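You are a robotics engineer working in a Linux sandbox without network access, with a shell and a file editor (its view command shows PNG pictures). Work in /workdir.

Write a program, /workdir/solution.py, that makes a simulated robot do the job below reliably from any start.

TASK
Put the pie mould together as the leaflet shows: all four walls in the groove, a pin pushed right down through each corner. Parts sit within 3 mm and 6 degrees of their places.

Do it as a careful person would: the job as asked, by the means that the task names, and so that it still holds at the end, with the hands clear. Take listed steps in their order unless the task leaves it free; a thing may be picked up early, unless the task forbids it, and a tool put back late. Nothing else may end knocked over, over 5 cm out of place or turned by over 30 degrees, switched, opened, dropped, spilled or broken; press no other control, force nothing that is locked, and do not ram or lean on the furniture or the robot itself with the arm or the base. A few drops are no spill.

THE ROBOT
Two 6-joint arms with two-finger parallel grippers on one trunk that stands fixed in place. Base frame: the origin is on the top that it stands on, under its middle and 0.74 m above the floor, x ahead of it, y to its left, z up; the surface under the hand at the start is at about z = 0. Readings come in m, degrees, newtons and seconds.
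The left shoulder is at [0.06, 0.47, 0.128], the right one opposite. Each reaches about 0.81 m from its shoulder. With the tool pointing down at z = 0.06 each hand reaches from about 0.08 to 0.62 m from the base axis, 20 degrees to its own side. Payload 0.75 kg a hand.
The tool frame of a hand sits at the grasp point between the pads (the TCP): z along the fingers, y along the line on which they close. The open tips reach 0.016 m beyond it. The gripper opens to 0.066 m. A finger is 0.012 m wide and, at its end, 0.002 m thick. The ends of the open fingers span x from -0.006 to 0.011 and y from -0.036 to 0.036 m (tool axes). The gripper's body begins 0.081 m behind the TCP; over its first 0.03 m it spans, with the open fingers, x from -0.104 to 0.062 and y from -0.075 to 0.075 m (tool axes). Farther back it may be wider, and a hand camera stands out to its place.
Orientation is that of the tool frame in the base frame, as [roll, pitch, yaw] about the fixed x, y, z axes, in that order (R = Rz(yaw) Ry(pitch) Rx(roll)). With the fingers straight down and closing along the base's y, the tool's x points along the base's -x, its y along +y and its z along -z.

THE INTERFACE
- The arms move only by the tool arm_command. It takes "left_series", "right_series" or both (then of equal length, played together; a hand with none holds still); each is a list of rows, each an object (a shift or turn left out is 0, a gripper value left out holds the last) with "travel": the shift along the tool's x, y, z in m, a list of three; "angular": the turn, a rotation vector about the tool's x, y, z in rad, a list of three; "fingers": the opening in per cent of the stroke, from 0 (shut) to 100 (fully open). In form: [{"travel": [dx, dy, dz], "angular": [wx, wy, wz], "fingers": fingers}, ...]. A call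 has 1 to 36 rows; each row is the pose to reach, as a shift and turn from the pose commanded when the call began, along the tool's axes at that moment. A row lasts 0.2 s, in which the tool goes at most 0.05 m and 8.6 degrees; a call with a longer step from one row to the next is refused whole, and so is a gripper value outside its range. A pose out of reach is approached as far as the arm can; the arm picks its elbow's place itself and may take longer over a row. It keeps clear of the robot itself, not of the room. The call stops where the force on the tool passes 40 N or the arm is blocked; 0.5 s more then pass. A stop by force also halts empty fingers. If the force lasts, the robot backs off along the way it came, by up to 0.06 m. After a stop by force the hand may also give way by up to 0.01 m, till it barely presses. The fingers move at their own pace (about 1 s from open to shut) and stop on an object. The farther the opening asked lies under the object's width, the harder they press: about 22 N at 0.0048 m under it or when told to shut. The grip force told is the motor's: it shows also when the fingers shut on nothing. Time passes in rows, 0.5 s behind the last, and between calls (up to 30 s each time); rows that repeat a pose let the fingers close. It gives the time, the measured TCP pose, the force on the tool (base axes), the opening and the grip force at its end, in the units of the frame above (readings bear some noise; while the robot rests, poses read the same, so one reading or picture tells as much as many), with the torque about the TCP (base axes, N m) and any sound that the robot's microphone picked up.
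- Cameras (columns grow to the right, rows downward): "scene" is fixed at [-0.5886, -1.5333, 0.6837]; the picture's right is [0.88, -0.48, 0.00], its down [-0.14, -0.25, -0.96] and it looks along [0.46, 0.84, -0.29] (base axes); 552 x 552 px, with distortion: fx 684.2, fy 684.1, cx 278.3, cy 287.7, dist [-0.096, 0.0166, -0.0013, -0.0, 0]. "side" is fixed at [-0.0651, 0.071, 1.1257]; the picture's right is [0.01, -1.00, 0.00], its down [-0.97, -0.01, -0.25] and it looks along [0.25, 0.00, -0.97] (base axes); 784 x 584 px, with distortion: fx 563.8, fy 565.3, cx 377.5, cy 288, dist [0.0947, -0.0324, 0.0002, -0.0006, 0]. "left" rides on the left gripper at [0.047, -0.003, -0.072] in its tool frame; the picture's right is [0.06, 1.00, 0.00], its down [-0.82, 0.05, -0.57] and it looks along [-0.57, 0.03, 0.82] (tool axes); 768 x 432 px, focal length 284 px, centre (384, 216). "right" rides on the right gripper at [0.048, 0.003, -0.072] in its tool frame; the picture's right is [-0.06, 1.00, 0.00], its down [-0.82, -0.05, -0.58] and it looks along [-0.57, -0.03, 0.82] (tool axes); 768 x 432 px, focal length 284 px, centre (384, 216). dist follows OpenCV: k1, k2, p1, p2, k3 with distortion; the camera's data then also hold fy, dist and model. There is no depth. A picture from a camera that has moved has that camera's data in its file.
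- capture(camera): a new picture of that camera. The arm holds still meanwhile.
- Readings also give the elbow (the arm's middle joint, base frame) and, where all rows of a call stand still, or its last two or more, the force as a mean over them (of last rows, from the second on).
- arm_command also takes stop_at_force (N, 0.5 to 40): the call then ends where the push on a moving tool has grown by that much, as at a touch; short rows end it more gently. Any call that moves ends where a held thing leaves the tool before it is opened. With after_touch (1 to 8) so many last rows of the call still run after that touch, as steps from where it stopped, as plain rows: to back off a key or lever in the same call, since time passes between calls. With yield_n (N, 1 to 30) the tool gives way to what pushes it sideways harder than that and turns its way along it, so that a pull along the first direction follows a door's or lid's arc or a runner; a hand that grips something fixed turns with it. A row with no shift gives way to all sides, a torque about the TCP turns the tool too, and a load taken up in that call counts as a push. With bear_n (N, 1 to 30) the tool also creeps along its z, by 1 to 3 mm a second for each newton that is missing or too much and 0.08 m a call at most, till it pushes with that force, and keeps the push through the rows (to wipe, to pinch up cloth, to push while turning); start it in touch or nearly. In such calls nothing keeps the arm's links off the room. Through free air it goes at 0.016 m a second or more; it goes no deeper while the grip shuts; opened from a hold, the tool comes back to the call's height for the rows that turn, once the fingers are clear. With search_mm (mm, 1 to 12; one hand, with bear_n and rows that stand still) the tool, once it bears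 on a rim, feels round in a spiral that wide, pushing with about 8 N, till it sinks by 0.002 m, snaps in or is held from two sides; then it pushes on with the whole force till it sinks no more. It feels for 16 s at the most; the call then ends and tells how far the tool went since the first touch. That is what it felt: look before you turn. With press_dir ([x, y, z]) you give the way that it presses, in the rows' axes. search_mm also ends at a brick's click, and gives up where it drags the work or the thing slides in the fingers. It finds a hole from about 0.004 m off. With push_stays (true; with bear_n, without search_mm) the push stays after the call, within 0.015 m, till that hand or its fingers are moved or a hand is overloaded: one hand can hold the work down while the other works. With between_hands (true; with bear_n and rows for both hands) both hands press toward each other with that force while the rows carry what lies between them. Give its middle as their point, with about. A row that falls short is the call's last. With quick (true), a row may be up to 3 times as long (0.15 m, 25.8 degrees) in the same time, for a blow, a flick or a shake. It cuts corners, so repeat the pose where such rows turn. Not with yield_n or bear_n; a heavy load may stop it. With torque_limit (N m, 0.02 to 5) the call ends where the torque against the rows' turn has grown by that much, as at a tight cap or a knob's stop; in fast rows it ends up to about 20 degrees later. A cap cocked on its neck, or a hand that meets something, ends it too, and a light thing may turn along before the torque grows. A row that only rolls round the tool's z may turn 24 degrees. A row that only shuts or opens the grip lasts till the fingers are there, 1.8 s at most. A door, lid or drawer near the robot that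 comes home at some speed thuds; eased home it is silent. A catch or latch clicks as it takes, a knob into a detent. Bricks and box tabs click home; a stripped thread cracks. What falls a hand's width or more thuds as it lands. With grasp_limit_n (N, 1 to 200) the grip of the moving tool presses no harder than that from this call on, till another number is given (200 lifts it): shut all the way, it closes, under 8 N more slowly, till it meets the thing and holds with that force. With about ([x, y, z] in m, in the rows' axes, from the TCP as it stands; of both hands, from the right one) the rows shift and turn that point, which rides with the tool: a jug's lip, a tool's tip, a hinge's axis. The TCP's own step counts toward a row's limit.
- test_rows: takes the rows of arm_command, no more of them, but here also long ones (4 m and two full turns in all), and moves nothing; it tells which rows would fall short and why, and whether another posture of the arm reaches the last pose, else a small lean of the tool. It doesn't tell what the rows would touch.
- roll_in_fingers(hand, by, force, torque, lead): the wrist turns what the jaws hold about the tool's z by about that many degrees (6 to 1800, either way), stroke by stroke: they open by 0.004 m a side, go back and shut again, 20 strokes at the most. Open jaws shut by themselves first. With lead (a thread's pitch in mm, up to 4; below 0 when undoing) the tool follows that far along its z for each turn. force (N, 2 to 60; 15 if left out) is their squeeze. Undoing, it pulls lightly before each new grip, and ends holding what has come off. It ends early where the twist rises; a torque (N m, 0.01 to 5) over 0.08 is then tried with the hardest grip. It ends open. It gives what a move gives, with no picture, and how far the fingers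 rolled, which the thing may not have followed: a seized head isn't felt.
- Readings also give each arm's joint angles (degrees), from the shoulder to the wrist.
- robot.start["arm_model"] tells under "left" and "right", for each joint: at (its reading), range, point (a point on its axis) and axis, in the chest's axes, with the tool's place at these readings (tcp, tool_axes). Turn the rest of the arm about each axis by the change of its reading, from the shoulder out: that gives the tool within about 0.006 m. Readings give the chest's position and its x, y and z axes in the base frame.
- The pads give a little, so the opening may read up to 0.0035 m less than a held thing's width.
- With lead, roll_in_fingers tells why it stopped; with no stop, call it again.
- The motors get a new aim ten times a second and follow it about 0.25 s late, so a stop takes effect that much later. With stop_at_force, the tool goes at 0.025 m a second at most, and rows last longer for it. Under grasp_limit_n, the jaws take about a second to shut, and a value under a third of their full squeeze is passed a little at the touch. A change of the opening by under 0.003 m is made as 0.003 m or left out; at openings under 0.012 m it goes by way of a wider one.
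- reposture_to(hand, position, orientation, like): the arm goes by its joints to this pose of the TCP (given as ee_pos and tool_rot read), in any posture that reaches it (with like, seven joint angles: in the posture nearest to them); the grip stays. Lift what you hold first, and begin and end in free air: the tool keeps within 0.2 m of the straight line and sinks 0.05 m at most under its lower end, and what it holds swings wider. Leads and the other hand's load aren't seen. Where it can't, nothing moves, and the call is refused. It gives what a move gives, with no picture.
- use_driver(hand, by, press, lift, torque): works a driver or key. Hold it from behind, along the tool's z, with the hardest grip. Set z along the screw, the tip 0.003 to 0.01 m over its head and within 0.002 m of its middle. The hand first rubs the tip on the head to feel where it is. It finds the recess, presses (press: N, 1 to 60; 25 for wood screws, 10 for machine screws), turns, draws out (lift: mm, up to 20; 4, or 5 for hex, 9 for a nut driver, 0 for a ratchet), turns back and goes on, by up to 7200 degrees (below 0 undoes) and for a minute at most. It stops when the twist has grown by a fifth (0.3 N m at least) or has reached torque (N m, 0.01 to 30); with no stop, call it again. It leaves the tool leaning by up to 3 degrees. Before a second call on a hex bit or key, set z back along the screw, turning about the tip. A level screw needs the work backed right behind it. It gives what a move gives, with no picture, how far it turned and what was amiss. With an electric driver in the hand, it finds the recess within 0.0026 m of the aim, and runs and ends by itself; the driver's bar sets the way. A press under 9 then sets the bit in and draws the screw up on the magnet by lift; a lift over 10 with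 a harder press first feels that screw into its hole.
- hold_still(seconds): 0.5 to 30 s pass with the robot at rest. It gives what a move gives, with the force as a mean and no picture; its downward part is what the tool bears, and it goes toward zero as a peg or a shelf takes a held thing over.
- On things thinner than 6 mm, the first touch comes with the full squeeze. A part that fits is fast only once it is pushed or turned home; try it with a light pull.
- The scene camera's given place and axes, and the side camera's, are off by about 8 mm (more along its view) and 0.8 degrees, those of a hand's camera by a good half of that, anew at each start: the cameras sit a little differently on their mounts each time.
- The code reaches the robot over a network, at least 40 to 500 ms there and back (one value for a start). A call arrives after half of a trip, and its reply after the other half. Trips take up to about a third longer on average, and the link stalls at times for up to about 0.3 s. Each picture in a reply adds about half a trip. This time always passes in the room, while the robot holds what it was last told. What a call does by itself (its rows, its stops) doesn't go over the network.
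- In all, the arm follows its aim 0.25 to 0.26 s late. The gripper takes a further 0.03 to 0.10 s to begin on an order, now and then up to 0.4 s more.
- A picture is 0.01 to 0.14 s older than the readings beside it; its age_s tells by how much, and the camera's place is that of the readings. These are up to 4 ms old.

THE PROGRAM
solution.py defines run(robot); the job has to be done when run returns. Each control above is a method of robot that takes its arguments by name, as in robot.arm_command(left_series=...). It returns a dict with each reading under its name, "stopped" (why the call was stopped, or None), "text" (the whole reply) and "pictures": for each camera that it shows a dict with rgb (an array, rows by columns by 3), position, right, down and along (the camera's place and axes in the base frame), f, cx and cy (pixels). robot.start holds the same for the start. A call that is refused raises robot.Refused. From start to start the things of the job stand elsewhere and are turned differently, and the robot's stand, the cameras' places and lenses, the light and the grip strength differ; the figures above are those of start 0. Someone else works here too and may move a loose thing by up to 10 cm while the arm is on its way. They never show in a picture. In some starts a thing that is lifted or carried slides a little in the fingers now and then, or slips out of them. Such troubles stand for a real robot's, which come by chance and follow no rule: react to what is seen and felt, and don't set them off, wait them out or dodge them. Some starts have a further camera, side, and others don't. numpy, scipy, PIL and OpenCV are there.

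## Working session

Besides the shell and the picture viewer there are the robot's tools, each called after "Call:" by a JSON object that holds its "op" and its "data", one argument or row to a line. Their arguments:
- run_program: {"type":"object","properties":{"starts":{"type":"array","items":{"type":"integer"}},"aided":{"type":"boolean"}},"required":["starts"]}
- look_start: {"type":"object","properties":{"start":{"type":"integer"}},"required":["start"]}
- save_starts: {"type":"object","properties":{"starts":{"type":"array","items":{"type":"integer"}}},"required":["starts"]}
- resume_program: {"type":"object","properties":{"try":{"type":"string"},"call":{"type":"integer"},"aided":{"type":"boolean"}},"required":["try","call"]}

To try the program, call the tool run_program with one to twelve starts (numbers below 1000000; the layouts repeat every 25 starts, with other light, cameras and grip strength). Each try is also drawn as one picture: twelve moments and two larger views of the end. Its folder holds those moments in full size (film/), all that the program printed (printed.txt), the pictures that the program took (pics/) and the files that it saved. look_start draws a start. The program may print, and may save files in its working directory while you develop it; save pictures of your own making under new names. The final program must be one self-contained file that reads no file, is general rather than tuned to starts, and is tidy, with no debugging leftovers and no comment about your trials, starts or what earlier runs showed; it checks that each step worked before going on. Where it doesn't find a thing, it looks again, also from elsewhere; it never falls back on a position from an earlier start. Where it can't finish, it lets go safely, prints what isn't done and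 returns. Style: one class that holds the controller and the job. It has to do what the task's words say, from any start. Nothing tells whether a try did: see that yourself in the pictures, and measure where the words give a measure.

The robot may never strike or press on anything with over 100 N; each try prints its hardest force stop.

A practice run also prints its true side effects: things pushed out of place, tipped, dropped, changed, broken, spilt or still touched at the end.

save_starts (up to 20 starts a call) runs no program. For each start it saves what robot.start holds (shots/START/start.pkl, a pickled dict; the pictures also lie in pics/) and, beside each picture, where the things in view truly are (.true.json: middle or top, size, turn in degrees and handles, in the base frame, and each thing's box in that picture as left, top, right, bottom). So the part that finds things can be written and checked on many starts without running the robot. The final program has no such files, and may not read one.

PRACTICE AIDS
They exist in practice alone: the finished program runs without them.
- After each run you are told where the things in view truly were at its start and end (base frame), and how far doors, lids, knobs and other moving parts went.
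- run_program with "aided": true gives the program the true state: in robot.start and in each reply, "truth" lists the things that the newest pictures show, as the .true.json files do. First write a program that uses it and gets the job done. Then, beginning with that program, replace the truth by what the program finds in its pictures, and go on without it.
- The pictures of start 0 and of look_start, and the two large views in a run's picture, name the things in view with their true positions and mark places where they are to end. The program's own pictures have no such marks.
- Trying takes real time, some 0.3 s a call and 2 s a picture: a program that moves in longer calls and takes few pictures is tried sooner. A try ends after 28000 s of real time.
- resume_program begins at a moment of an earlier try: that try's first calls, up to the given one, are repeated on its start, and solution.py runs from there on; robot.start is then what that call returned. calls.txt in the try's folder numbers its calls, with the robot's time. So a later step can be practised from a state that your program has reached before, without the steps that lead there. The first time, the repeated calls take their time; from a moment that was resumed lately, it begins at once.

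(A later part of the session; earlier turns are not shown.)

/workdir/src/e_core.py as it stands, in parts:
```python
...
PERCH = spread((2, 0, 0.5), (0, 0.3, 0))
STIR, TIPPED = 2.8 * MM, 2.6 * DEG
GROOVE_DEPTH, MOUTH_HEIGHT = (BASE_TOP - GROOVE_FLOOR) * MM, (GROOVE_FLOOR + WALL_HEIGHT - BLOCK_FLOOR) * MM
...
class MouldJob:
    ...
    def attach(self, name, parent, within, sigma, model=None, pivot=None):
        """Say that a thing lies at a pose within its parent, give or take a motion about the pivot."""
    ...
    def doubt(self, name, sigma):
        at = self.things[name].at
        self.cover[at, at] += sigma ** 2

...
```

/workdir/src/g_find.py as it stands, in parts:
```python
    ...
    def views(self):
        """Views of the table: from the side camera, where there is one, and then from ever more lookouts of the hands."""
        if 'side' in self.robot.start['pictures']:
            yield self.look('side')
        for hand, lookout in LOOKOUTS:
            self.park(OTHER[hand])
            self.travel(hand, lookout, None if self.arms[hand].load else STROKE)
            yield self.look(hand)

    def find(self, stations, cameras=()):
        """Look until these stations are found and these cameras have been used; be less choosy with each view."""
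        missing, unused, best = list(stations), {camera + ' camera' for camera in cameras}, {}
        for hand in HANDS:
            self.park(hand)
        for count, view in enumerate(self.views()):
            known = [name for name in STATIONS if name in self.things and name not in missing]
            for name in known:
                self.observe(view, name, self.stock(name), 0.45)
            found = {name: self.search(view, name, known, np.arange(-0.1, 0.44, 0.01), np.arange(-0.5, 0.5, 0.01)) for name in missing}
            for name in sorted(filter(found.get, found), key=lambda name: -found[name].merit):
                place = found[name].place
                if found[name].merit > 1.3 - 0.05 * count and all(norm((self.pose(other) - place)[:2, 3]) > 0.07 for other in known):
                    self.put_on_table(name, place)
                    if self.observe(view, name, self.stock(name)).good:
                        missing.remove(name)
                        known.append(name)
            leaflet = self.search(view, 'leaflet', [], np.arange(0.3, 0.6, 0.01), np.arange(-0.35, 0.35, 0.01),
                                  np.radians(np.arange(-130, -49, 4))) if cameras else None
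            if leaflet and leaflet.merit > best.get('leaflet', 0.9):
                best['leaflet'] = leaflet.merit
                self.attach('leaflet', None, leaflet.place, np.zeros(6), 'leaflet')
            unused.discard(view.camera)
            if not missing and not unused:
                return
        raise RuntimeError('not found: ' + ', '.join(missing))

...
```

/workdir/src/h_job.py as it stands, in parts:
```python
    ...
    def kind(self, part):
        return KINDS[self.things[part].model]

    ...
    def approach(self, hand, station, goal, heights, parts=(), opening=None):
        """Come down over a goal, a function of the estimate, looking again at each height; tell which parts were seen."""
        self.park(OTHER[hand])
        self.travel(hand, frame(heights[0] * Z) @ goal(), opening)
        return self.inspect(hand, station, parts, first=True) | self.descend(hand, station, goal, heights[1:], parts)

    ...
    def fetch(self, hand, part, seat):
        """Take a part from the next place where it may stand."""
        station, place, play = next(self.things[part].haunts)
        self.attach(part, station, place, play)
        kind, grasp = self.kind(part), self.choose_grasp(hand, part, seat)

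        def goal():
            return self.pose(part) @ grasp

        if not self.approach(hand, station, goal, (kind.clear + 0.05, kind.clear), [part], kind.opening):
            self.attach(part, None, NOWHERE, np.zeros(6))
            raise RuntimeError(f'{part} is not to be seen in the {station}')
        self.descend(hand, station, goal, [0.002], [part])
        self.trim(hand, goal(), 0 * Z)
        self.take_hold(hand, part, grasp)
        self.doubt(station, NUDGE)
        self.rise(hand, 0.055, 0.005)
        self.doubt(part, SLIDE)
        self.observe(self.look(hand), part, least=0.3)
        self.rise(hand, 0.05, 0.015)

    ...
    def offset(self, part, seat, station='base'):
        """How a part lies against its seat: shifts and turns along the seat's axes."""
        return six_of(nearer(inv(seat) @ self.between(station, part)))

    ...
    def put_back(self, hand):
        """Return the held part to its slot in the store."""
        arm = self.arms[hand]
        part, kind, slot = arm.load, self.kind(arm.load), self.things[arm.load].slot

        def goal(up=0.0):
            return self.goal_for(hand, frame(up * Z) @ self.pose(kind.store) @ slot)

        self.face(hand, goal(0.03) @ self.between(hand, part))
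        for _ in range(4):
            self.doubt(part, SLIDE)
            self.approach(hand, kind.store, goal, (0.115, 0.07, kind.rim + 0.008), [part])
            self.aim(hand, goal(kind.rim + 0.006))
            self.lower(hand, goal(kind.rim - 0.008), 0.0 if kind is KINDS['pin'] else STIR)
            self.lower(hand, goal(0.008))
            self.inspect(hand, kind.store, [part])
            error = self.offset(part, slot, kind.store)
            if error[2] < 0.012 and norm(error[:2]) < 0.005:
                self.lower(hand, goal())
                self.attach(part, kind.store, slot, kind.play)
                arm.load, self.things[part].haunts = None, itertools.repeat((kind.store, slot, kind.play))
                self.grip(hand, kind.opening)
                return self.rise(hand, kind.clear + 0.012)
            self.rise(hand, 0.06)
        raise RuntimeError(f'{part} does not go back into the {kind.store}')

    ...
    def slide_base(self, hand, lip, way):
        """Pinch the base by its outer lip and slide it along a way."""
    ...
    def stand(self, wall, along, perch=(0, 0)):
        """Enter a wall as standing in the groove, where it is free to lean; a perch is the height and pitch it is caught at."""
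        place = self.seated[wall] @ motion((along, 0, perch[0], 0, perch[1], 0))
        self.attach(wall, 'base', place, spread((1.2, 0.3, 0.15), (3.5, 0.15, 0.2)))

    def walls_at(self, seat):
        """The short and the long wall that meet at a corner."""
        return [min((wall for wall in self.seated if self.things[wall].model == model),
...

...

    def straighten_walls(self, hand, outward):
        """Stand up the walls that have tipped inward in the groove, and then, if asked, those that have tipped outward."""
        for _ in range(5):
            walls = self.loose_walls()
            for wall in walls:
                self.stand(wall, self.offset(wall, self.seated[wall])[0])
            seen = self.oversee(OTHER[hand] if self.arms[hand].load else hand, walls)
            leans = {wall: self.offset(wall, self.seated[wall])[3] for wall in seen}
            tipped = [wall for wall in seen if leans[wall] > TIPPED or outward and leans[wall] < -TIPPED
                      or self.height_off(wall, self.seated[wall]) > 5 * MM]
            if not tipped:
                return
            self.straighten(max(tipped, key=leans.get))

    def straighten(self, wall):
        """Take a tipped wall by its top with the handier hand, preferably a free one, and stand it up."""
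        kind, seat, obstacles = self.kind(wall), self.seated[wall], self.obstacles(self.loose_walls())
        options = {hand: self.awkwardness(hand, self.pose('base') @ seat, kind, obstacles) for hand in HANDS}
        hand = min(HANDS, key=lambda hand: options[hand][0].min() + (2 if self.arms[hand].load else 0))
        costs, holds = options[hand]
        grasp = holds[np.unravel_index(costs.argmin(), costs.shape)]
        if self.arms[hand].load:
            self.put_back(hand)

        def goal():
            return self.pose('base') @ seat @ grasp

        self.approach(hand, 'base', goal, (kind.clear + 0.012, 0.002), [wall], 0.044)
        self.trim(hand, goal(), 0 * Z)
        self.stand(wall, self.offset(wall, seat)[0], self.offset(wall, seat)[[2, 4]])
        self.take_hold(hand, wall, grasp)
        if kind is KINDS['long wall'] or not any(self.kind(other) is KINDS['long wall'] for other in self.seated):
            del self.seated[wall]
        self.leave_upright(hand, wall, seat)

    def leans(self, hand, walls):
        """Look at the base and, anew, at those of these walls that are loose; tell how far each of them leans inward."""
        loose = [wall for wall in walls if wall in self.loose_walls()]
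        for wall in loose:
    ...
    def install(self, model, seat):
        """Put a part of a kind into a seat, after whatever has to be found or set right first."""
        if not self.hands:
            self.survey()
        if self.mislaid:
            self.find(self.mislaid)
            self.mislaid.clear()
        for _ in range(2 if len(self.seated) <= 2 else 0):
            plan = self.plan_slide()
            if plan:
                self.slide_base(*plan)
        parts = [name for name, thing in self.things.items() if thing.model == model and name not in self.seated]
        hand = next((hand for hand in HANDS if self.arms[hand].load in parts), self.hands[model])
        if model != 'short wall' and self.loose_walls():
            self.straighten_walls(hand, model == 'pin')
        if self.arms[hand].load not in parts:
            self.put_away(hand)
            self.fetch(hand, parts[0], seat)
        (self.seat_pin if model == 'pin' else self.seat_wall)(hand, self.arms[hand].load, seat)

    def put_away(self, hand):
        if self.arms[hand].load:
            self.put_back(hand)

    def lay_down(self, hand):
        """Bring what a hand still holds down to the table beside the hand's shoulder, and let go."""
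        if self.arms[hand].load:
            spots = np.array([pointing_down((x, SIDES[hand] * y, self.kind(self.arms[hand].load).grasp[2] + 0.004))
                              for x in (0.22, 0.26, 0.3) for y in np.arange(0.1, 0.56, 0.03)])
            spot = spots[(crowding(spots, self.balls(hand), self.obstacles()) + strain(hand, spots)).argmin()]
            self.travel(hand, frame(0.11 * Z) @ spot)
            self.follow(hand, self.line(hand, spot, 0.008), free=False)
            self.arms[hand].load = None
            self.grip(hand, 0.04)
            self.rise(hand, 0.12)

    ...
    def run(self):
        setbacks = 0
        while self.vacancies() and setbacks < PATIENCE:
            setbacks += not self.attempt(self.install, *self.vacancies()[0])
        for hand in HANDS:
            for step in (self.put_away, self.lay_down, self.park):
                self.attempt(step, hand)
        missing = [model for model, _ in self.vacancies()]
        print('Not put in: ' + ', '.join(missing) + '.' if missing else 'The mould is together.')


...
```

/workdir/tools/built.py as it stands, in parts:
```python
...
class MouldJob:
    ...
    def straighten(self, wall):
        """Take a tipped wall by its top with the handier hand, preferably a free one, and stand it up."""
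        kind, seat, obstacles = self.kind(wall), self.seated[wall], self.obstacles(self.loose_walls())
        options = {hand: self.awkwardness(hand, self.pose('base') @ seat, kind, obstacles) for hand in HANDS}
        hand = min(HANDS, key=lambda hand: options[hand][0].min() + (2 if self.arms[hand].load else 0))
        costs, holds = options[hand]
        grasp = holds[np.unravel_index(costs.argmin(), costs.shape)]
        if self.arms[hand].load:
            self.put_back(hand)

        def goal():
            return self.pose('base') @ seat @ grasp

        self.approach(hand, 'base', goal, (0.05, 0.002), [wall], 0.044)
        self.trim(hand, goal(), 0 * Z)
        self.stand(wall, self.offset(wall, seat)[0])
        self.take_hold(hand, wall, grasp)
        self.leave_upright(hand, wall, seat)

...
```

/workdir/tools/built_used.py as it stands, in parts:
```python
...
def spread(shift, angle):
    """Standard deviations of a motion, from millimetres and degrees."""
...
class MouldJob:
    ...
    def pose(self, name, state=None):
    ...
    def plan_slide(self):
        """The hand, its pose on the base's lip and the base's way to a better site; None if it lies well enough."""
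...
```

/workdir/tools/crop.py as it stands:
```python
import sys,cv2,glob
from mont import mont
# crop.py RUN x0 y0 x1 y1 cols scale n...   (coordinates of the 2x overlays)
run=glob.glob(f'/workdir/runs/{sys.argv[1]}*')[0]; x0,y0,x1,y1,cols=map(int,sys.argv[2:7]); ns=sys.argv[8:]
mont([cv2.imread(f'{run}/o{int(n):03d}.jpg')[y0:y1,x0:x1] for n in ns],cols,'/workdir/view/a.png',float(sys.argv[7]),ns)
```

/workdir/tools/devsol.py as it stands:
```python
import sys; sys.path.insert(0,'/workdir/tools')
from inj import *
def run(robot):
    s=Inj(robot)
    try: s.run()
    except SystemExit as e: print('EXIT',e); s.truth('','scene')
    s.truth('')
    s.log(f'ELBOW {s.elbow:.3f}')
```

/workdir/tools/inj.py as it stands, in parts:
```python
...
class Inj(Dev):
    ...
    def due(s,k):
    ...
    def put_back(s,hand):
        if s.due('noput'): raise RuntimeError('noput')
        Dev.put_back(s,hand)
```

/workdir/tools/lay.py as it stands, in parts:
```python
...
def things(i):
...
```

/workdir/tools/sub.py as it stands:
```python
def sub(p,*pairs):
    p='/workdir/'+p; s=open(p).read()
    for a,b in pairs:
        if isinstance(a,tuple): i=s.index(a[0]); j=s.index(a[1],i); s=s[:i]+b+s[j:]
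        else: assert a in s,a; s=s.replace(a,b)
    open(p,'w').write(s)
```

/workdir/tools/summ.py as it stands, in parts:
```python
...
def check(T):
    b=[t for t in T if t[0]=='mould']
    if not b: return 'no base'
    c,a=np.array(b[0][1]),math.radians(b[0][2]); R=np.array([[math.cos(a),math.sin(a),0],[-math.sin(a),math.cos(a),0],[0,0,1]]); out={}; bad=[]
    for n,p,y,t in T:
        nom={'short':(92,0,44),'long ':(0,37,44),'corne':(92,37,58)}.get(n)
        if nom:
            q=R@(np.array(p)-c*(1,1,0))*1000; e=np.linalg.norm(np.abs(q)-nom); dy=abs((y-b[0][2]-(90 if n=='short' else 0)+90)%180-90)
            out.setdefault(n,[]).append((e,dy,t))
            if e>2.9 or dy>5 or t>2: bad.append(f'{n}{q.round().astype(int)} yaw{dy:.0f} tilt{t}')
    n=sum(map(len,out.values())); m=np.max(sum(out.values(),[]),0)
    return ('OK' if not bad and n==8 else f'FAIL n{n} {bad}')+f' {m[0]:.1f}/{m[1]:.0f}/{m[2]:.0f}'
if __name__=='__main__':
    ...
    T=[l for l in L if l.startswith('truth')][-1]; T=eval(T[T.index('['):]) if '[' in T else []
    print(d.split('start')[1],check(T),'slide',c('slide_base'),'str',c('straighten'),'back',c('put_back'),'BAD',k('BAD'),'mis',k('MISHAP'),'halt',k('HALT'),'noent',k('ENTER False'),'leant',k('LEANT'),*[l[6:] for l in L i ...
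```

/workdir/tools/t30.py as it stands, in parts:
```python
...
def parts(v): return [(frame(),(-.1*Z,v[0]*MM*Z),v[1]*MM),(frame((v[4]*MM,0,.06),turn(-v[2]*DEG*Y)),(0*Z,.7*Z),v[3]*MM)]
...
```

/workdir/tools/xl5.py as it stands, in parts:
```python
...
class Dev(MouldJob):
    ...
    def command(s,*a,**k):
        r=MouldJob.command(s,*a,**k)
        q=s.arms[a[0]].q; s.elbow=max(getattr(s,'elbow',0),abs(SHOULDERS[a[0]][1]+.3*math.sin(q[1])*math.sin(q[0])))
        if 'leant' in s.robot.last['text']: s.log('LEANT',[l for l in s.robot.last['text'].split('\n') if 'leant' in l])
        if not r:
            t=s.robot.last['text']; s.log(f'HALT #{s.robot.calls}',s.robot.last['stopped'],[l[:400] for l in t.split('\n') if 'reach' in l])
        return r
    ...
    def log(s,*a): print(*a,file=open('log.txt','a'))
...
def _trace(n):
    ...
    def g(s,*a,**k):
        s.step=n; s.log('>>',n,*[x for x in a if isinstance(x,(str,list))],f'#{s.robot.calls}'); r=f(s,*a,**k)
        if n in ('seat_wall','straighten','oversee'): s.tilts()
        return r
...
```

View /workdir/view/a.png

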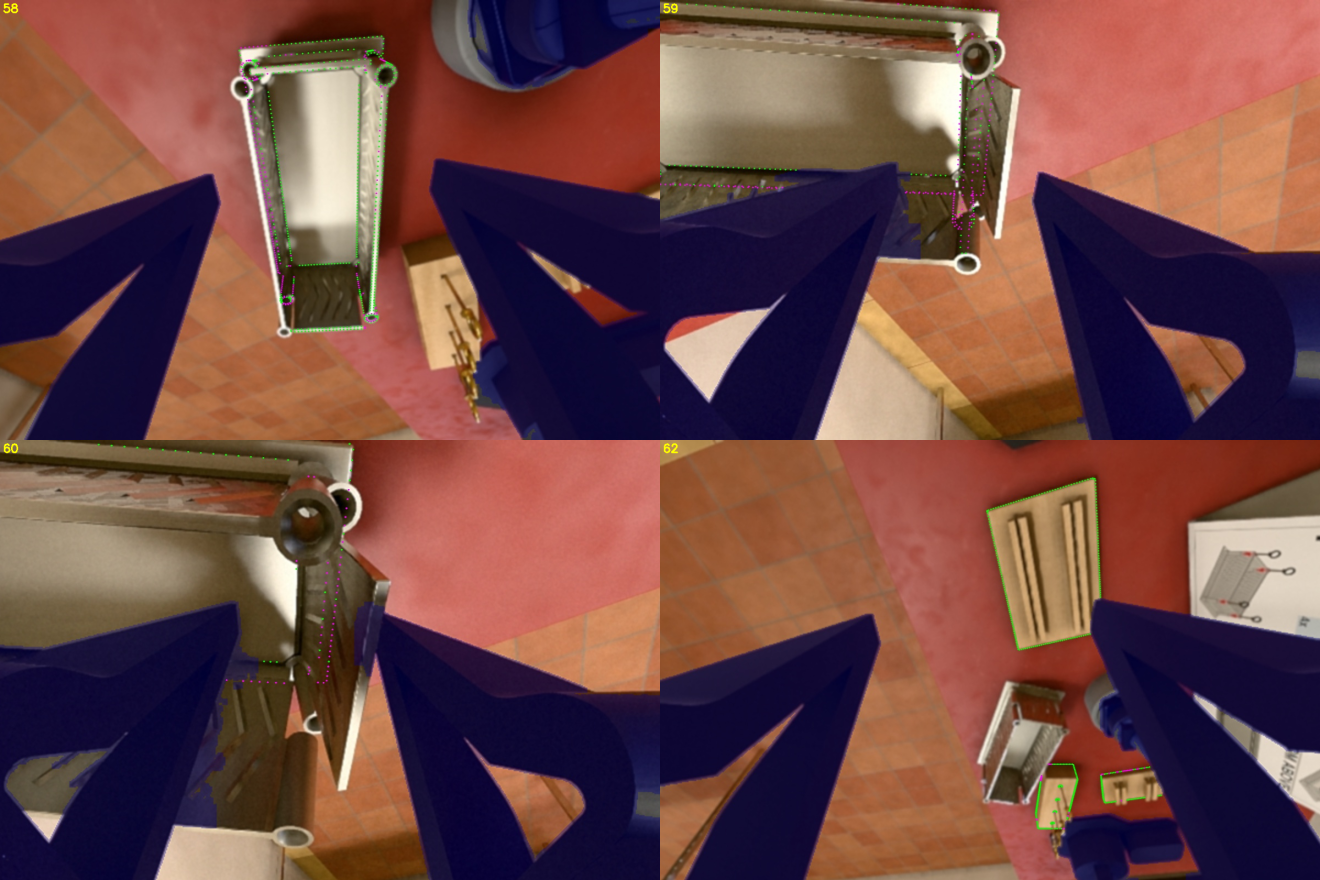

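```bash
cd /workdir; cat > /tmp/e1.py <<'E'
import sys; sys.path.insert(0,'/workdir/tools')
from sub import sub
sub('src/g_find.py',
("for hand, lookout in LOOKOUTS:","for hand, lookout in LOOKOUTS * 2:"),
("""                place = found[name].place
                if found[name].merit > 1.3 - 0.05 * count and all(""","""                place, least = found[name].place, max(1.3 - 0.05 * count, 0.88)
                if name in self.things and norm((self.pose(name) - place)[:2, 3]) < 0.012:
                    least -= 0.3
                if found[name].merit > least and all("""))
sub('src/h_job.py',
("""        self.approach(hand, 'base', goal, (kind.clear + 0.012, 0.002), [wall], 0.044)
""","""        self.stand(wall, self.offset(wall, seat)[0])
        self.approach(hand, 'base', goal, (kind.clear + 0.012, 0.002), [wall], 0.044)
"""),
(("        for _ in range(2 if len(self.seated)","        if model != 'short wall' and"),
'''        parts = [name for name, thing in self.things.items() if thing.model == model and name not in self.seated]
        hand = next((hand for hand in HANDS if self.arms[hand].load in parts), self.hands[model])
        if self.things[parts[0]].parent in (None, 'base'):
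            self.fetch(hand, parts[0], seat)
        for _ in range(2 if len(self.seated) <= 2 else 0):
            plan = self.plan_slide()
            if plan:
                self.slide_base(*plan)
'''),
("""            self.put_away(hand)
            self.fetch(hand, parts[0], seat)""","""            self.fetch(hand, parts[0], seat)"""),
("""        station, place, play = next(self.things[part].haunts)
""","""        self.put_back(hand)
        station, place, play = next(self.things[part].haunts)
"""),
(("    def put_away(self","    def lay_down"),""),
("(self.put_away, self.lay_down","(self.put_back, self.lay_down"),
('''        """Return the held part to its slot in the store."""
        arm = self.arms[hand]
''','''        """Return the held part, if there is one, to its slot in the store."""
        arm = self.arms[hand]
        if not arm.load:
            return
'''),
("""        if self.arms[hand].load:
            self.put_back(hand)

        def goal():""","""        self.put_back(hand)

        def goal():"""))
sub('tools/xl5.py',
("s.elbow=max(getattr(s,'elbow',0),abs(SHOULDERS[a[0]][1]+.3*math.sin(q[1])*math.sin(q[0])))","s.elbow=max(getattr(s,'elbow',(0,)),(round(abs(SHOULDERS[a[0]][1]+.3*math.sin(q[1])*math.sin(q[0])),3),s.step,s.robot.calls))"),
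("        s.step=n; s.log(","        if n in('put_back','lay_down') and not s.arms[a[0]].load: return\n        s.step=n; s.log("))
sub('tools/devsol.py',("s.log(f'ELBOW {s.elbow:.3f}')","s.log('ELBOW',s.elbow[0],*(s.elbow[1:] if s.elbow[0]>.65 else ()))"))
sub('tools/inj.py',("if s.due('noput')","if s.arms[hand].load and s.due('noput')"))
sub('tools/summ.py',("*ev[:6])","*[e[:90] for e in ev[:5]])"),("f'FAIL n{n} {bad}'","f'FAIL n{n} {bad[:3]}'"))
E
python /tmp/e1.py; cp tools/devsol.py solution.py
cat > tools/inject.json <<'E'
{"89":["noside","fumble long wall 2","redo pin 1"],"90":["noside"],"92":["noside","fumble long wall 1","fumble pin 1","redo pin 4"],"93":["noside"]}
E
cd tools; python -c "import inj"; grep -h -A14 '>> leave_pin' ../runs/038_start{88,90}/log.txt | grep 'mouth\|REL pin' | cut -c1-60 | tr -s ' ' | tr '\n' ';'
```

```text
REL pin 1 [ 0.1 -0.1 -0.7 -0.1 -0. -1.3]; o93 r mouth m 0.27 n 26 |x| 0.6 d [-1.7 -1.5 0. 0. -0.;REL pin 2 [ 0.4 -1. -1.1 0.3 0.1 0.6]; o120 r mouth m 0.37 n 24 |x| 0.2 d [ 0.1 -0.9 0. 0. 0;REL pin 3 [-0.3 -0.2 -2.3 0.1 -0.3 -0.4]; o135 r mouth m 0.24 n 42 |x| 0.5 d [-2.2 -0.2 0. 0. -0;REL pin 4 [-0.1 -0.6 -1.2 0. -0.2 -0.2]; o150 r mouth m 0.41 n 25 |x| 0.2 d [-0.8 0.1 -0. -0. -0;REL pin 1 [ 0.1 -0.4 -1.2 0.2 -0.1 -0.5]; o90 r mouth m 0.32 n 28 |x| 0.3 d [ 1. 0.4 0. -0. 0.;REL pin 2 [ 0.5 -0.8 -0.1 0.4 0.3 0.3]; o106 r mouth m 0.33 n 27 |x| 0.5 d [ 1.8 -0.4 0. -0. 0;REL pin 3 [ 0. -0. -1.8 -0.1 -0.1 -0.2]; o121 r mouth m 0.27 n 28 |x| 0.1 d [-0.3 0.5 0. -0. -0;REL pin 4 [ 0.1 -0.6 -1.5 0.1 -0.1 -0.9]; o146 r mouth m 0.42 n 25 |x| 0.1 d [-0.5 0. -0. -0. -0;
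```

Call:
{"op": "run_program", "data": {
  "starts": [89,90,92,93],
  "aided": true
}}

```text
start 89: the program ran to its end; ended at 1293 s after 634 calls; force stops 0; side effects: none; picture: runs/039_start89/film.png
truly, at the start (base frame, m): mould base middle [0.151, 0.016, 0.007], turned 104.0 degrees; short mould wall middle [-0.004, 0.257, 0.052], turned 91.0 degrees; long mould wall middle [0.111, -0.226, 0.052], turned 91.0 degrees; short mould wall middle [-0.064, 0.255, 0.052], turned 91.0 degrees; long mould wall middle [0.051, -0.227, 0.052], turned 91.0 degrees; corner pin middle [0.115, 0.182, 0.058], turned 77.0 degrees; corner pin middle [0.128, 0.225, 0.058], turned 77.0 degrees; corner pin middle [0.138, 0.269, 0.058], turned 77.0 degrees; corner pin middle [0.149, 0.315, 0.058], turned 77.0 degrees; pin block middle [0.132, 0.248, 0.018], turned 77.0 degrees; wide rack middle [0.081, -0.226, 0.015], turned 91.0 degrees
truly, at the end (base frame, m): mould base middle [0.172, 0.05, 0.007], turned 62.0 degrees; short mould wall middle [0.129, -0.031, 0.044], turned 152.0 degrees; long mould wall middle [0.205, 0.033, 0.044], turned 62.0 degrees; short mould wall middle [0.215, 0.132, 0.044], turned 152.0 degrees; long mould wall middle [0.14, 0.068, 0.044], turned 62.0 degrees; corner pin middle [0.184, 0.149, 0.058], turned 63.0 degrees; corner pin middle [0.162, -0.047, 0.058], turned 62.0 degrees; corner pin middle [0.249, 0.115, 0.058], turned 62.0 degrees; corner pin middle [0.096, -0.012, 0.058], turned 63.0 degrees; pin block middle [0.13, 0.251, 0.018], turned 77.0 degrees; wide rack middle [0.081, -0.226, 0.015], turned 91.0 degrees
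Setback: long wall 2 has slipped out of the fingers.
Setback: the mouth of the corner is not to be seen.
Setback: injected.
The mould is together.

start 90: the program ran to its end; ended at 741 s after 392 calls; force stops 0; side effects: none; picture: runs/039_start90/film.png
truly, at the start (base frame, m): mould base middle [0.151, 0.003, 0.007], turned -100.0 degrees; short mould wall middle [0.153, -0.262, 0.052], turned -60.0 degrees; long mould wall middle [0.085, 0.24, 0.052], turned -65.0 degrees; short mould wall middle [0.204, -0.232, 0.052], turned -60.0 degrees; long mould wall middle [0.139, 0.265, 0.052], turned -65.0 degrees; corner pin middle [0.005, -0.178, 0.058], turned -78.0 degrees; corner pin middle [0.012, -0.223, 0.058], turned -78.0 degrees; corner pin middle [0.021, -0.267, 0.058], turned -78.0 degrees; corner pin middle [0.031, -0.314, 0.058], turned -78.0 degrees; leaflet middle [0.368, -0.029, 0.133], turned -89.0 degrees; narrow rack middle [0.179, -0.247, 0.015], turned -60.0 degrees; wide rack middle [0.112, 0.253, 0.015], turned -65.0 degrees; pin block middle [0.018, -0.246, 0.018], turned -78.0 degrees
truly, at the end (base frame, m): mould base middle [0.143, -0.058, 0.007], turned -101.0 degrees; short mould wall middle [0.162, 0.032, 0.044], turned 169.0 degrees; long mould wall middle [0.107, -0.051, 0.044], turned -101.0 degrees; short mould wall middle [0.126, -0.149, 0.044], turned 169.0 degrees; long mould wall middle [0.18, -0.065, 0.044], turned -101.0 degrees; corner pin middle [0.089, -0.141, 0.058], turned -101.0 degrees; corner pin middle [0.198, 0.026, 0.058], turned -101.0 degrees; corner pin middle [0.162, -0.156, 0.058], turned -101.0 degrees; corner pin middle [0.126, 0.04, 0.058], turned -99.0 degrees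; narrow rack middle [0.178, -0.247, 0.015], turned -60.0 degrees; wide rack middle [0.112, 0.253, 0.015], turned -65.0 degrees; pin block middle [0.018, -0.245, 0.018], turned -78.0 degrees
The mould is together.

start 92: the program ran to its end; ended at 1487 s after 805 calls; force stops 0; side effects: none; picture: runs/039_start92/film.png
truly, at the start (base frame, m): mould base middle [0.075, 0.132, 0.007], turned 12.0 degrees; short mould wall middle [0.085, 0.306, 0.052], turned 122.0 degrees; long mould wall middle [0.259, -0.109, 0.052], turned 107.0 degrees; short mould wall middle [0.034, 0.275, 0.052], turned 122.0 degrees; long mould wall middle [0.202, -0.127, 0.052], turned 107.0 degrees; corner pin middle [0.235, 0.258, 0.058], turned 75.0 degrees; corner pin middle [0.249, 0.3, 0.058], turned 75.0 degrees; corner pin middle [0.261, 0.344, 0.058], turned 75.0 degrees; corner pin middle [0.273, 0.39, 0.058], turned 75.0 degrees; pin block middle [0.254, 0.324, 0.018], turned 75.0 degrees; wide rack middle [0.23, -0.118, 0.015], turned 107.0 degrees; narrow rack middle [0.06, 0.291, 0.015], turned 122.0 degrees
truly, at the end (base frame, m): mould base middle [0.138, 0.109, 0.007], turned -57.0 degrees; short mould wall middle [0.089, 0.186, 0.044], turned 34.0 degrees; long mould wall middle [0.107, 0.088, 0.044], turned 123.0 degrees; short mould wall middle [0.189, 0.031, 0.044], turned 33.0 degrees; long mould wall middle [0.169, 0.129, 0.044], turned 123.0 degrees; corner pin middle [0.219, 0.052, 0.058], turned 124.0 degrees; corner pin middle [0.058, 0.166, 0.058], turned 123.0 degrees; corner pin middle [0.158, 0.011, 0.058], turned 123.0 degrees; corner pin middle [0.119, 0.207, 0.058], turned 123.0 degrees; pin block middle [0.255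, 0.324, 0.018], turned 75.0 degrees; narrow rack middle [0.06, 0.291, 0.015], turned 122.0 degrees
Setback: long wall 1 has slipped out of the fingers.
Setback: the base is not where it was.
Setback: a long wall has tipped.
Setback: pin 1 has slipped out of the fingers.
Setback: injected.
The mould is together.

start 93: the program ran to its end; ended at 909 s after 467 calls; force stops 0; side effects: none; picture: runs/039_start93/film.png
truly, at the start (base frame, m): mould base middle [0.114, 0.137, 0.007], turned -11.0 degrees; short mould wall middle [0.093, 0.29, 0.052], turned 95.0 degrees; long mould wall middle [0.115, -0.26, 0.052], turned 63.0 degrees; short mould wall middle [0.033, 0.285, 0.052], turned 95.0 degrees; long mould wall middle [0.061, -0.232, 0.052], turned 63.0 degrees; corner pin middle [0.187, 0.284, 0.058], turned 58.0 degrees; corner pin middle [0.213, 0.321, 0.058], turned 58.0 degrees; corner pin middle [0.236, 0.36, 0.058], turned 58.0 degrees; corner pin middle [0.261, 0.401, 0.058], turned 58.0 degrees; pin block middle [0.224, 0.342, 0.018], turned 58.0 degrees; narrow rack middle [0.063, 0.287, 0.015], turned 95.0 degrees; wide rack middle [0.088, -0.246, 0.015], turned 63.0 degrees
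truly, at the end (base frame, m): mould base middle [0.109, 0.094, 0.007], turned -70.0 degrees; short mould wall middle [0.141, 0.007, 0.044], turned 19.0 degrees; long mould wall middle [0.144, 0.106, 0.044], turned 110.0 degrees; short mould wall middle [0.078, 0.181, 0.044], turned 19.0 degrees; long mould wall middle [0.074, 0.082, 0.044], turned 110.0 degrees; corner pin middle [0.043, 0.168, 0.058], turned 110.0 degrees; corner pin middle [0.175, 0.019, 0.058], turned 111.0 degrees; corner pin middle [0.113, 0.192, 0.058], turned -69.0 degrees; corner pin middle [0.106, -0.005, 0.058], turned -70.0 degrees; pin block middle [0.223, 0.343, 0.018], turned 58.0 degrees; narrow rack middle [0.063, 0.288, 0.015], turned 95.0 degrees; wide rack middle [0.089, -0.247, 0.015], turned 63.0 degrees
Setback: the base is not where it was.
Setback: long wall 1 does not go down into the groove.
The mould is together.
```

```bash
cd /workdir; python tools/summ.py 039
```

```text
89 OK 1.9/1/0 slide 1 str 8 back 0 BAD 11 mis 4 halt 0 noent 0 leant 0 0.628 [seat_wall right long wall 2 #173: long wall 2 has slipped out of the fingers #192] [seat_pin left pin 1 #367: the mouth of the corner is not to be seen #373] [leave_pin left pin 1 #419: injected #423]
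90 OK 1.9/2/0 slide 1 str 1 back 0 BAD 5 mis 2 halt 0 noent 0 leant 0 0.671 fetch 241
92 OK 1.2/1/0 slide 1 str 13 back 0 BAD 15 mis 8 halt 0 noent 0 leant 0 0.656 fetch 72 [seat_wall right long wall 1 #127: long wall 1 has slipped out of the fingers #153] [straighten long wall 1 #348: the base is not where it was #352] [seat_pin left pin 1 #497: a long wall has tipped #502] [seat_pin left pin 1 #584: pin 1 has slipped out of the fingers #603] [leave_pin left pin 4 #757: injected #761]
93 OK 1.3/1/0 slide 2 str 3 back 0 BAD 13 mis 5 halt 0 noent 0 leant 0 0.649 [slide_base left #11: the base is not where it was #19] [seat_wall right long wall 1 #140: long wall 1 does not go down into the groove #165]
```

```bash
cd /workdir; grep -E '^>>|^TILTS|^!!|INJECT' runs/039_start92/log.txt | sed -e "s/'short', //g; s/'long ', //g; s/\[[0-9.-]*, [0-9.-]*, \(0\.0[0-9]*\)\]/\1/g; s/0\.044, //g; s/short wall /S/g; s/long wall /L/g" | awk '/^>>/{printf "\n%s",$0;next}{printf " %s",$0}' | sed -n '8,52p' | cut -c4-110; awk '/>> fetch right pin 1/{p=1} p' runs/039_start90/log.txt | head -8 | cut -c1-150
```

```text
oversee right ['S1', 'S2'] #103 TILTS [(2), (6)]
fetch right L1 #107
seat_wall right L1 #127 INJECT fumble L1 !! SETBACK L1 has slipped out of the fingers #153
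fetch right L1 #156
oversee left ['S1', 'S2'] #169 TILTS [(6), (6)]
seat_wall right L1 #173 TILTS [(6), (6), (2)]
oversee right ['S1', 'S2', 'L1'] #206 TILTS [(6), (6), (2)]
fetch right L2 #209
seat_wall right L2 #224 TILTS [(6), (3), (6), (2)]
oversee left ['S1', 'S2', 'L1', 'L2'] #259 TILTS [(6), (3), (6), (2)]
straighten S1 #263 TILTS [(6), (4), (0), (9)]
oversee left ['S1', 'S2', 'L1', 'L2'] #281 TILTS [(6), (4), (0), (9)]
straighten L2 #285 TILTS [(6), (0), (0), (9)]
oversee left ['S1', 'S2', 'L1', 'L2'] #306 TILTS [(6), (0), (0), (9)]
straighten S2 #309 TILTS [(0), (0), (0), (9)]
oversee left ['S1', 'S2', 'L1', 'L2'] #325 TILTS [(0), (0), (0), (9)]
straighten L1 #328 TILTS [(0), (0), (0), (9)]
oversee left ['S1', 'S2', 'L2', 'L1'] #345 TILTS [(0), (0), (0), (9)]
straighten L1 #348 !! SETBACK the base is not where it was #352
find #355
oversee left ['S1', 'S2', 'L2', 'L1'] #376 TILTS [(0), (0), (0), (9)]
straighten L1 #379 TILTS [(0), (9), (0), (9)]
oversee left ['S1', 'S2', 'L2', 'L1'] #398 TILTS [(0), (9), (0), (9)]
straighten L1 #401 TILTS [(0), (9), (0), (3)]
oversee left ['S1', 'S2', 'L2', 'L1'] #419 TILTS [(0), (9), (0), (3)]
straighten L2 #422 TILTS [(0), (0), (0), (9)]
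oversee left ['S1', 'S2', 'L1', 'L2'] #443 TILTS [(0), (0), (0), (9)]
straighten L1 #446 TILTS [(0), (9), (0), (0)]
oversee left ['S1', 'S2', 'L2', 'L1'] #465 TILTS [(0), (9), (0), (0)]
straighten L2 #468 TILTS [(0), (0), (0), (9)]
fetch left pin 1 #487
seat_pin left pin 1 #497 !! SETBACK a Lhas tipped #502
oversee right ['S1', 'S2', 'L1', 'L2'] #503 TILTS [(0), (0), (0), (9)]
straighten L1 #507 TILTS [(0), (9), (0), (9)]
oversee right ['S1', 'S2', 'L2', 'L1'] #529 TILTS [(0), (9), (0), (9)]
straighten L1 #532 TILTS [(0), (9), (0), (0)]
oversee right ['S1', 'S2', 'L2', 'L1'] #554 TILTS [(0), (9), (0), (0)]
straighten L2 #557 TILTS [(0), (0), (0), (0)]
oversee right ['S1', 'S2', 'L1', 'L2'] #581 TILTS [(0), (0), (0), (0)]
seat_pin left pin 1 #584 INJECT fumble pin 1 !! SETBACK pin 1 has slipped out of the fingers #603
fetch left pin 1 #605
oversee right ['S1', 'S2', 'L1', 'L2'] #619 TILTS [(0), (0), (0), (1)]
seat_pin left pin 1 #623
leave_pin left pin 1 #642
oversee left ['S2', 'L2'] #646 TILTS [(0), (0), (0), (0)]
>> fetch right pin 1 #226
    f r 15 err [ 1.  -0.7 -1.   0.1 -0.4  0.1] [0.1 1.8 0.9] 0.0244 z 0.190 e 132 
  search r pin block merit 1.24 m 0.44 n 393 at [  23. -249.] 102
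  o62 r pin block m 0.68 n 149 |x| 1.1 d [ 0.1 -1.8  1.1 -0.2  0.2 -0.1] 
  o62 r pin 1 m 0.45 n 54 |x| 1.3 d [-0.2  0.4 -0.1 -1.3 -2.1  0.8] 
    f r 8 err [ 2.3  1.1  1.6  0.1 -0.5 -0.1] [ 0.2 -0.1  1.7] 0.0244 z 0.143 e 141 
    f r 3 err [ 1.7 -0.6 -1.9 -0.  -0.3  0.3] [-0.6  1.   1.2] 0.0244 z 0.140 e 142 
    f r 3 err [-1.  -0.  -0.4  0.2 -0.   0.2] [ 0.3 -0.9 -0.6] 0.0244 z 0.141 e 142 
```

```bash
cd /workdir; awk '/>> straighten long wall 1 #379/{p=1} /#419/{p=0} p' runs/039_start92/log.txt | grep -v '^TILTS' | cut -c1-130 | tr -s ' '
```

```text
>> straighten long wall 1 #379
 f l 7 err [ 0.7 -1.7 1.4 -0. -0.3 0.4] [-0.8 -0.7 0.8] 0.044 z 0.130 e 114 
 search l base merit 0.83 m 0.44 n 519 at [136. 104.] 122
 o96 l base m 0.42 n 172 |x| 3.4 d [-0.2 9. -0.2 0.6 -0.1 0. ] 
 o96 l long wall 1 m 0.72 n 174 |x| 0.9 d [-0.1 0. -0.4 -1.9 -0. -0.1] 
REL long wall 1 [-0.9 -0. -0. -1.7 0. -0.1]
 f l 10 err [ 3.6 1. -0.1 0. -0.3 0.1] [-0.6 -0.4 1.2] 0.044 z 0.067 e 122 
 f l 3 err [ 4. 0.4 -0.7 0. -0.3 0.2] [-0.7 2.7 -1.5] 0.044 z 0.067 e 122 
 f l 3 err [ 0.4 -1.1 0.9 -0. -0.1 0.3] [ 0.2 -0.4 -1. ] 0.044 z 0.068 e 122 
 o97 l base m 0.46 n 115 |x| 0.4 d [ 0. -0.4 -0.1 -0.1 -0. 0.3] 
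 o97 l long wall 1 m 0.63 n 135 |x| 1.7 d [-0.2 0. -0.3 -0.5 -0.1 -0.2] 
REL long wall 1 [-0.9 -0. -0. -1.9 0. -0.2]
 f l 3 err [ 0.5 -2.8 1.5 -0.6 -0.2 0. ] [ 0.6 -0.7 -0.9] 0.044 z 0.070 e 122 
 f l 3 err [-1.3 0.5 0.2 0.1 0.2 -0.3] [ 0.3 -1.2 -0.1] 0.044 z 0.070 e 122 
 f l 3 err [ 0.6 -0.2 -0. -0. -0.1 0.2] [ 0.7 -1.2 -1.2] 0.044 z 0.070 e 122 
 trim [ 0.4 -0.2 5.1 0.6 -0.5 0.2]
 grip l (0, 6) 0.0025 [ 0.4 -1.4 -0.5]
 o98 l base m 0.63 n 74 |x| 1.9 d [-0.7 -2.7 0.2 -0.4 -0. -0.5] 
 o98 l long wall 1 m 0.67 n 120 |x| 1.1 d [-1.4 -0.5 0.5 -0.2 0.8 -0.4] 
REL long wall 1 [-1.9 0.4 0.5 0.5 0.9 0.1]
 f l 4 err [ 1.9 -3. 1.9 -0.6 -0.4 0. ] [ 2.8 -3.9 1.9] 0.0025 z 0.071 e 123 
 o99 l base m 0.69 n 63 |x| 0.4 d [-0.2 0.3 0.1 -0.1 -0.1 0.2] 
 o99 l long wall 1 m 0.65 n 116 |x| 0.5 d [ 0.1 0.1 0.2 -0. -0.1 0.3] 
REL long wall 1 [-1.7 0. 2.8 -0. -0.6 0.1]
 grip l (0.006,) 0.0067 [ 0. -1.6 -0.6]
 o100 l base m 0.55 n 100 |x| 0.4 d [-0.4 -0.1 -0.1 -0. 0. -0.1] 
 f l 3 err [ 0.2 -0.1 -0.2 -0.1 -0. -0.1] [-0.2 -2.6 -0.7] 0.0067 z 0.069 e 124 
 trim [-0.1 -0.1 -0.8 -1.2 -0.5 -0.1]
 grip l (0.02,) 0.0196 [ 0.5 -0.8 -0.4]
 f l 10 err [ 0.6 0.7 -0.3 -0. -0.1 0. ] [ 1.2 0.2 -0.7] 0.0196 z 0.131 e 117 
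>> oversee left ['short wall 1', 'short wall 2', 'long wall 2', 'long wall 1'] #398
 f l 7 err [-3.7 1. 0.5 -0.2 0.2 -0.2] [ 1.1 -0.9 -0.8] 0.0658 z 0.194 e 109 
 search l base merit 1.04 m 0.37 n 590 at [123. 96.] 121
 o101 l base m 0.68 n 121 |x| 0.5 d [ 0.5 1.1 0.4 0.2 -0.1 -0.1] 
 o101 l short wall 1 m 0.65 n 63 |x| 0.1 d [-0.1 0. 0. 0.1 -0.1 0. ] 
 o101 l short wall 2 m 0.62 n 68 |x| 1.2 d [ 1.2 0. 0.4 -0. 0.2 -0.1] 
 o101 l long wall 2 m 0.60 n 163 |x| 2.6 d [ 0. 0.1 0.1 -9. -0.1 0.1] 
 o101 l long wall 1 m 0.77 n 163 |x| 2.3 d [ 0.2 0.1 0. -8.1 -0. 0. ] 
REL short wall 1 [ 0.5 0. -0. 0.3 -0. 0. ]
REL short wall 2 [-0.4 -0. 0. -0.2 0. -0.1]
REL long wall 2 [ 0.1 0.1 0. -8.9 -0. 0.1]
REL long wall 1 [-0.8 0. 0. -8.1 -0. 0. ]
>> straighten long wall 1 #401
 f l 7 err [ 1.7 0.6 -1.2 0.4 -0.1 0.1] [-0.8 -0.3 0.4] 0.044 z 0.127 e 115 
 search l base merit 0.91 m 0.55 n 475 at [132. 103.] 121
 o102 l base m 0.32 n 144 |x| 0.5 d [-0.5 -0.7 -0.4 0. -0. 0.1] 
 o102 l long wall 1 m 0.74 n 175 |x| 2.4 d [ 0.1 0. -0. -8.4 0.1 -0.1] 
REL long wall 1 [-0.8 0. 0. -8.3 0. -0. ]
 f l 10 err [ 1.9 -1. 0.3 0. -0. 0.1] [-0.2 -1.1 1.2] 0.044 z 0.068 e 122 
 o103 l base m 0.68 n 57 |x| 0.4 d [ 0.2 -0.6 0. 0.1 -0.1 -0. ] 
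 o103 l long wall 1 m 0.63 n 134 |x| 0.7 d [-0.3 0. 0.3 0. 0.1 0. ] 
REL long wall 1 [-0.9 0. 0. -8.5 0. -0. ]
 f l 3 err [ 0.3 0.4 -1.4 -0.1 -0.1 -0.1] [-0.1 -1. 0.6] 0.044 z 0.067 e 122 
 f l 3 err [-0.9 -0.2 0. 0. 0.2 0. ] [-0.3 -0.5 1.2] 0.044 z 0.067 e 122 
 f l 3 err [-0.1 -0. -0. -0.1 0. 0. ] [ 1.1 -0.2 -0.1] 0.044 z 0.067 e 122 
 trim [-0.1 0.1 0.6 -0.2 1. 0. ]
 grip l (0, 6) 0.0025 [0.6 0.7 2. ]
 o104 l base m 0.60 n 77 |x| 0.7 d [-0.1 -0.2 -0.4 -0.1 -0. 0.1] 
 o104 l long wall 1 m 0.66 n 112 |x| 0.7 d [-1.1 0.1 -0.3 0.4 0.7 -0.1] 
REL long wall 1 [-1.8 -0.4 0.2 -0.3 0.7 -0. ]
 f l 4 err [ 2.6 -2.5 1.4 -0.5 -0.1 0.2] [ 2.2 -4.3 -1.1] 0.0025 z 0.066 e 123 
 o105 l base m 0.61 n 68 |x| 0.4 d [-0.3 0.2 0. -0.2 -0.1 0. ] 
 o105 l long wall 1 m 0.67 n 110 |x| 0.8 d [-0.2 -0.1 -0.1 -0.4 0.1 0.1] 
REL long wall 1 [-1.9 0.3 1.8 -0.4 -0.3 0.2]
 grip l (0.006,) 0.0067 [ 0.4 -2.3 -0.2]
 o106 l base m 0.51 n 94 |x| 0.6 d [-0.1 0.1 0.2 0. -0.1 0.1] 
 f l 3 err [-0.6 0. -0.4 -0. 0. 0.1] [ 0. -1.2 0.5] 0.0067 z 0.064 e 124 
 f l 3 err [ 0.3 -0.7 0.2 -0.2 -0.1 -0.1] [ 1. -1.8 0.3] 0.0067 z 0.064 e 124 
 trim [ 0.1 -0.6 -1.4 -1.4 -0.4 -0.1]
 grip l (0.02,) 0.0196 [ 0.5 -1.3 -1.7]
 f l 10 err [-2.5 1.5 0.1 0. 0.1 0. ] [ 0.2 0.7 -0.5] 0.0196 z 0.127 e 118 
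```

```bash
cd /workdir; python tools/crop.py 039_start92 400 0 1200 700 3 0.55 95 96 97 98 100 101; awk '/>> straighten long wall 1 #328/{p=1} /#379/{p=0} p' runs/039_start92/log.txt | grep -E ' base m |^REL long wall 1|^>>|^!!|^TILTS' | cut -c1-100 | tr -s ' '
```

```text
>> straighten long wall 1 #328
 o80 l base m 0.42 n 186 |x| 3.9 d [-0.4 10.2 0.4 0.5 0.1 0.1] 
REL long wall 1 [ 0.3 -0. -0. -1.4 0. -0.1]
 o81 l base m 0.45 n 112 |x| 3.1 d [ 0. -5.6 0.2 -0.2 -0. -0. ] 
REL long wall 1 [ 0.2 0.1 -0.1 -2.5 0.1 -0.2]
 o82 l base m 0.65 n 49 |x| 2.4 d [ 0.6 -3.6 0.3 -0.1 -0.2 -0.3] 
REL long wall 1 [-0.8 0.7 -0.6 -0.1 0.6 -0.1]
 o83 l base m 0.63 n 66 |x| 1.2 d [-0.6 0. 1. -0.3 0.2 0.2] 
REL long wall 1 [-2. 0.5 -0.4 -0.1 -0.1 -0.1]
 o84 l base m 0.37 n 97 |x| 0.4 d [-0.1 -0.3 0.1 -0. -0. -0.1] 
TILTS [('short', [0.073, 0.172, 0.044], 0), ('long ', [0.092, 0.075, 0.044], 0), ('short', [0.173, 0
>> oversee left ['short wall 1', 'short wall 2', 'long wall 2', 'long wall 1'] #345
 o85 l base m 0.66 n 121 |x| 0.7 d [ 0.9 1.8 -0.1 0.3 -0.2 -0.2] 
REL long wall 1 [-1.1 0. 0. -7.9 0. 0. ]
TILTS [('short', [0.073, 0.172, 0.044], 0), ('long ', [0.092, 0.075, 0.044], 0), ('short', [0.173, 0
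>> straighten long wall 1 #348
 o86 l base m 0.49 n 141 |x| 1.9 d [-1.1 5. -0.2 0.2 0.1 0.2] 
REL long wall 1 [-0.9 -0. -0. -3.4 0. -0.1]
 o87 l base m 0.19 n 56 |x| 0.2 d [ 0.2 -0.1 0.1 0. -0.1 0. ] BAD
 o87 l base m 0.19 n 56 |x| 0.2 d [ 0.2 -0.1 0.1 0. -0.1 0. ] BAD
!! SETBACK the base is not where it was #352
>> find #355
 o94 l base m 0.67 n 82 |x| 0.2 d [ 0.5 -0.4 0.2 -0. -0. -0. ] 
>> oversee left ['short wall 1', 'short wall 2', 'long wall 2', 'long wall 1'] #376
 o95 l base m 0.67 n 123 |x| 0.5 d [ 0.1 -0.2 0.5 -0.1 -0.2 0.2] 
REL long wall 1 [-0.8 0. 0. -8.2 0. -0. ]
TILTS [('short', [0.073, 0.172, 0.044], 0), ('long ', [0.092, 0.075, 0.044], 0), ('short', [0.173, 0
```

View /workdir/view/a.png

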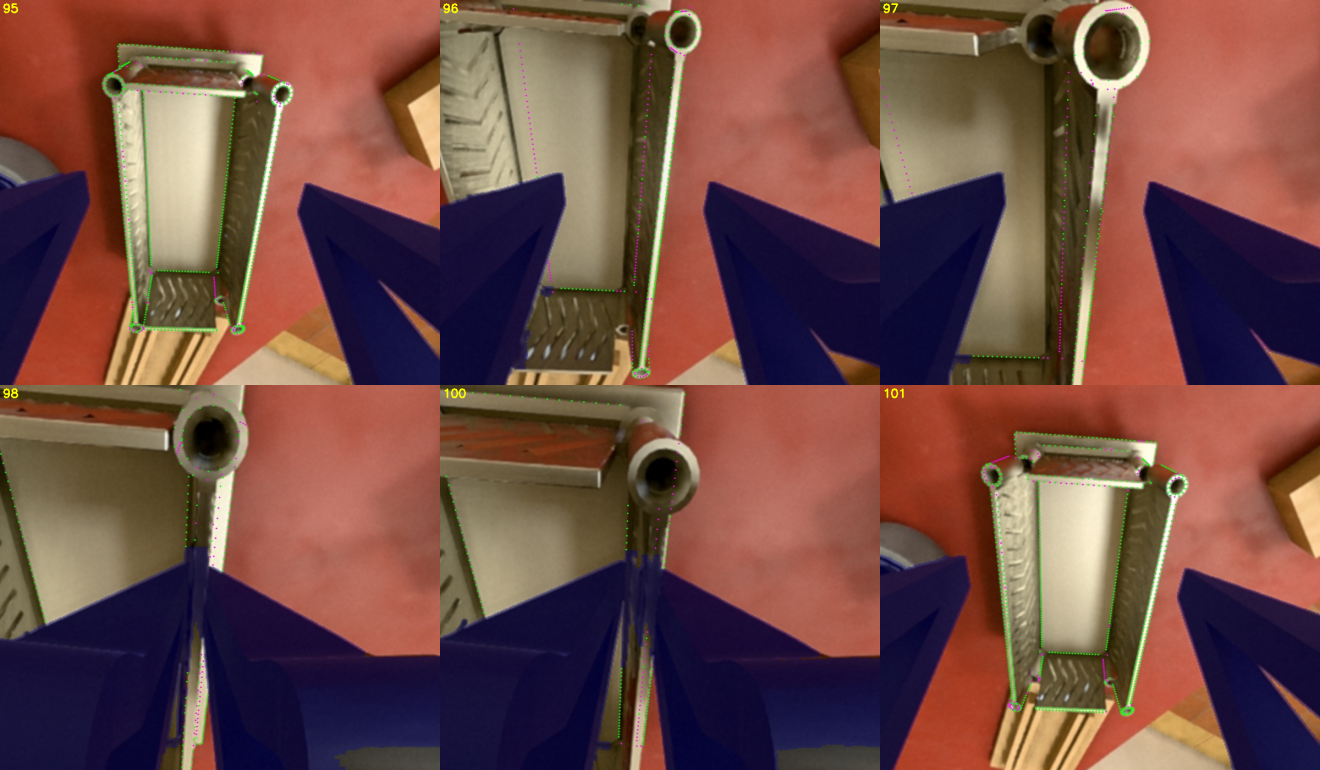

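```bash
cd /workdir; cat > /tmp/e1.py <<'E'
import sys; sys.path.insert(0,'/workdir/tools')
from sub import sub
sub('src/h_job.py',
("""        self.stand(wall, self.offset(wall, seat)[0])
        self.approach(hand, 'base', goal, (kind.clear""","""        self.doubt(wall, FREE_LEAN)
        self.approach(hand, 'base', goal, (kind.clear"""),
("self.attach(wall, 'base', place, spread((1.2, 0.3, 0.15), (3.5, 0.15, 0.2)))","self.attach(wall, 'base', place, FREE_LEAN)"),
('''and then, if asked, those that have tipped outward."""''','''and then those of some that have tipped outward."""'''),
("def straighten_walls(self, hand, outward):","def straighten_walls(self, hand, some):"),
("or outward and leans[wall] < -TIPPED","or wall in some and leans[wall] < -TIPPED"),
("self.straighten_walls(hand, model == 'pin')","self.straighten_walls(hand, self.walls_at(seat) if model == 'pin' else [])"))
sub('src/e_core.py',("STIR, TIPPED =","FREE_LEAN = spread((1.2, 0.3, 0.15), (3.5, 0.15, 0.2))\nSTIR, TIPPED ="))
E
python /tmp/e1.py; echo '{"96":["noside"],"99":["noside"],"102":["noside"],"105":["noside"]}' > tools/inject.json; cd tools; python -c "import inj"
```

```text
(no output)
```

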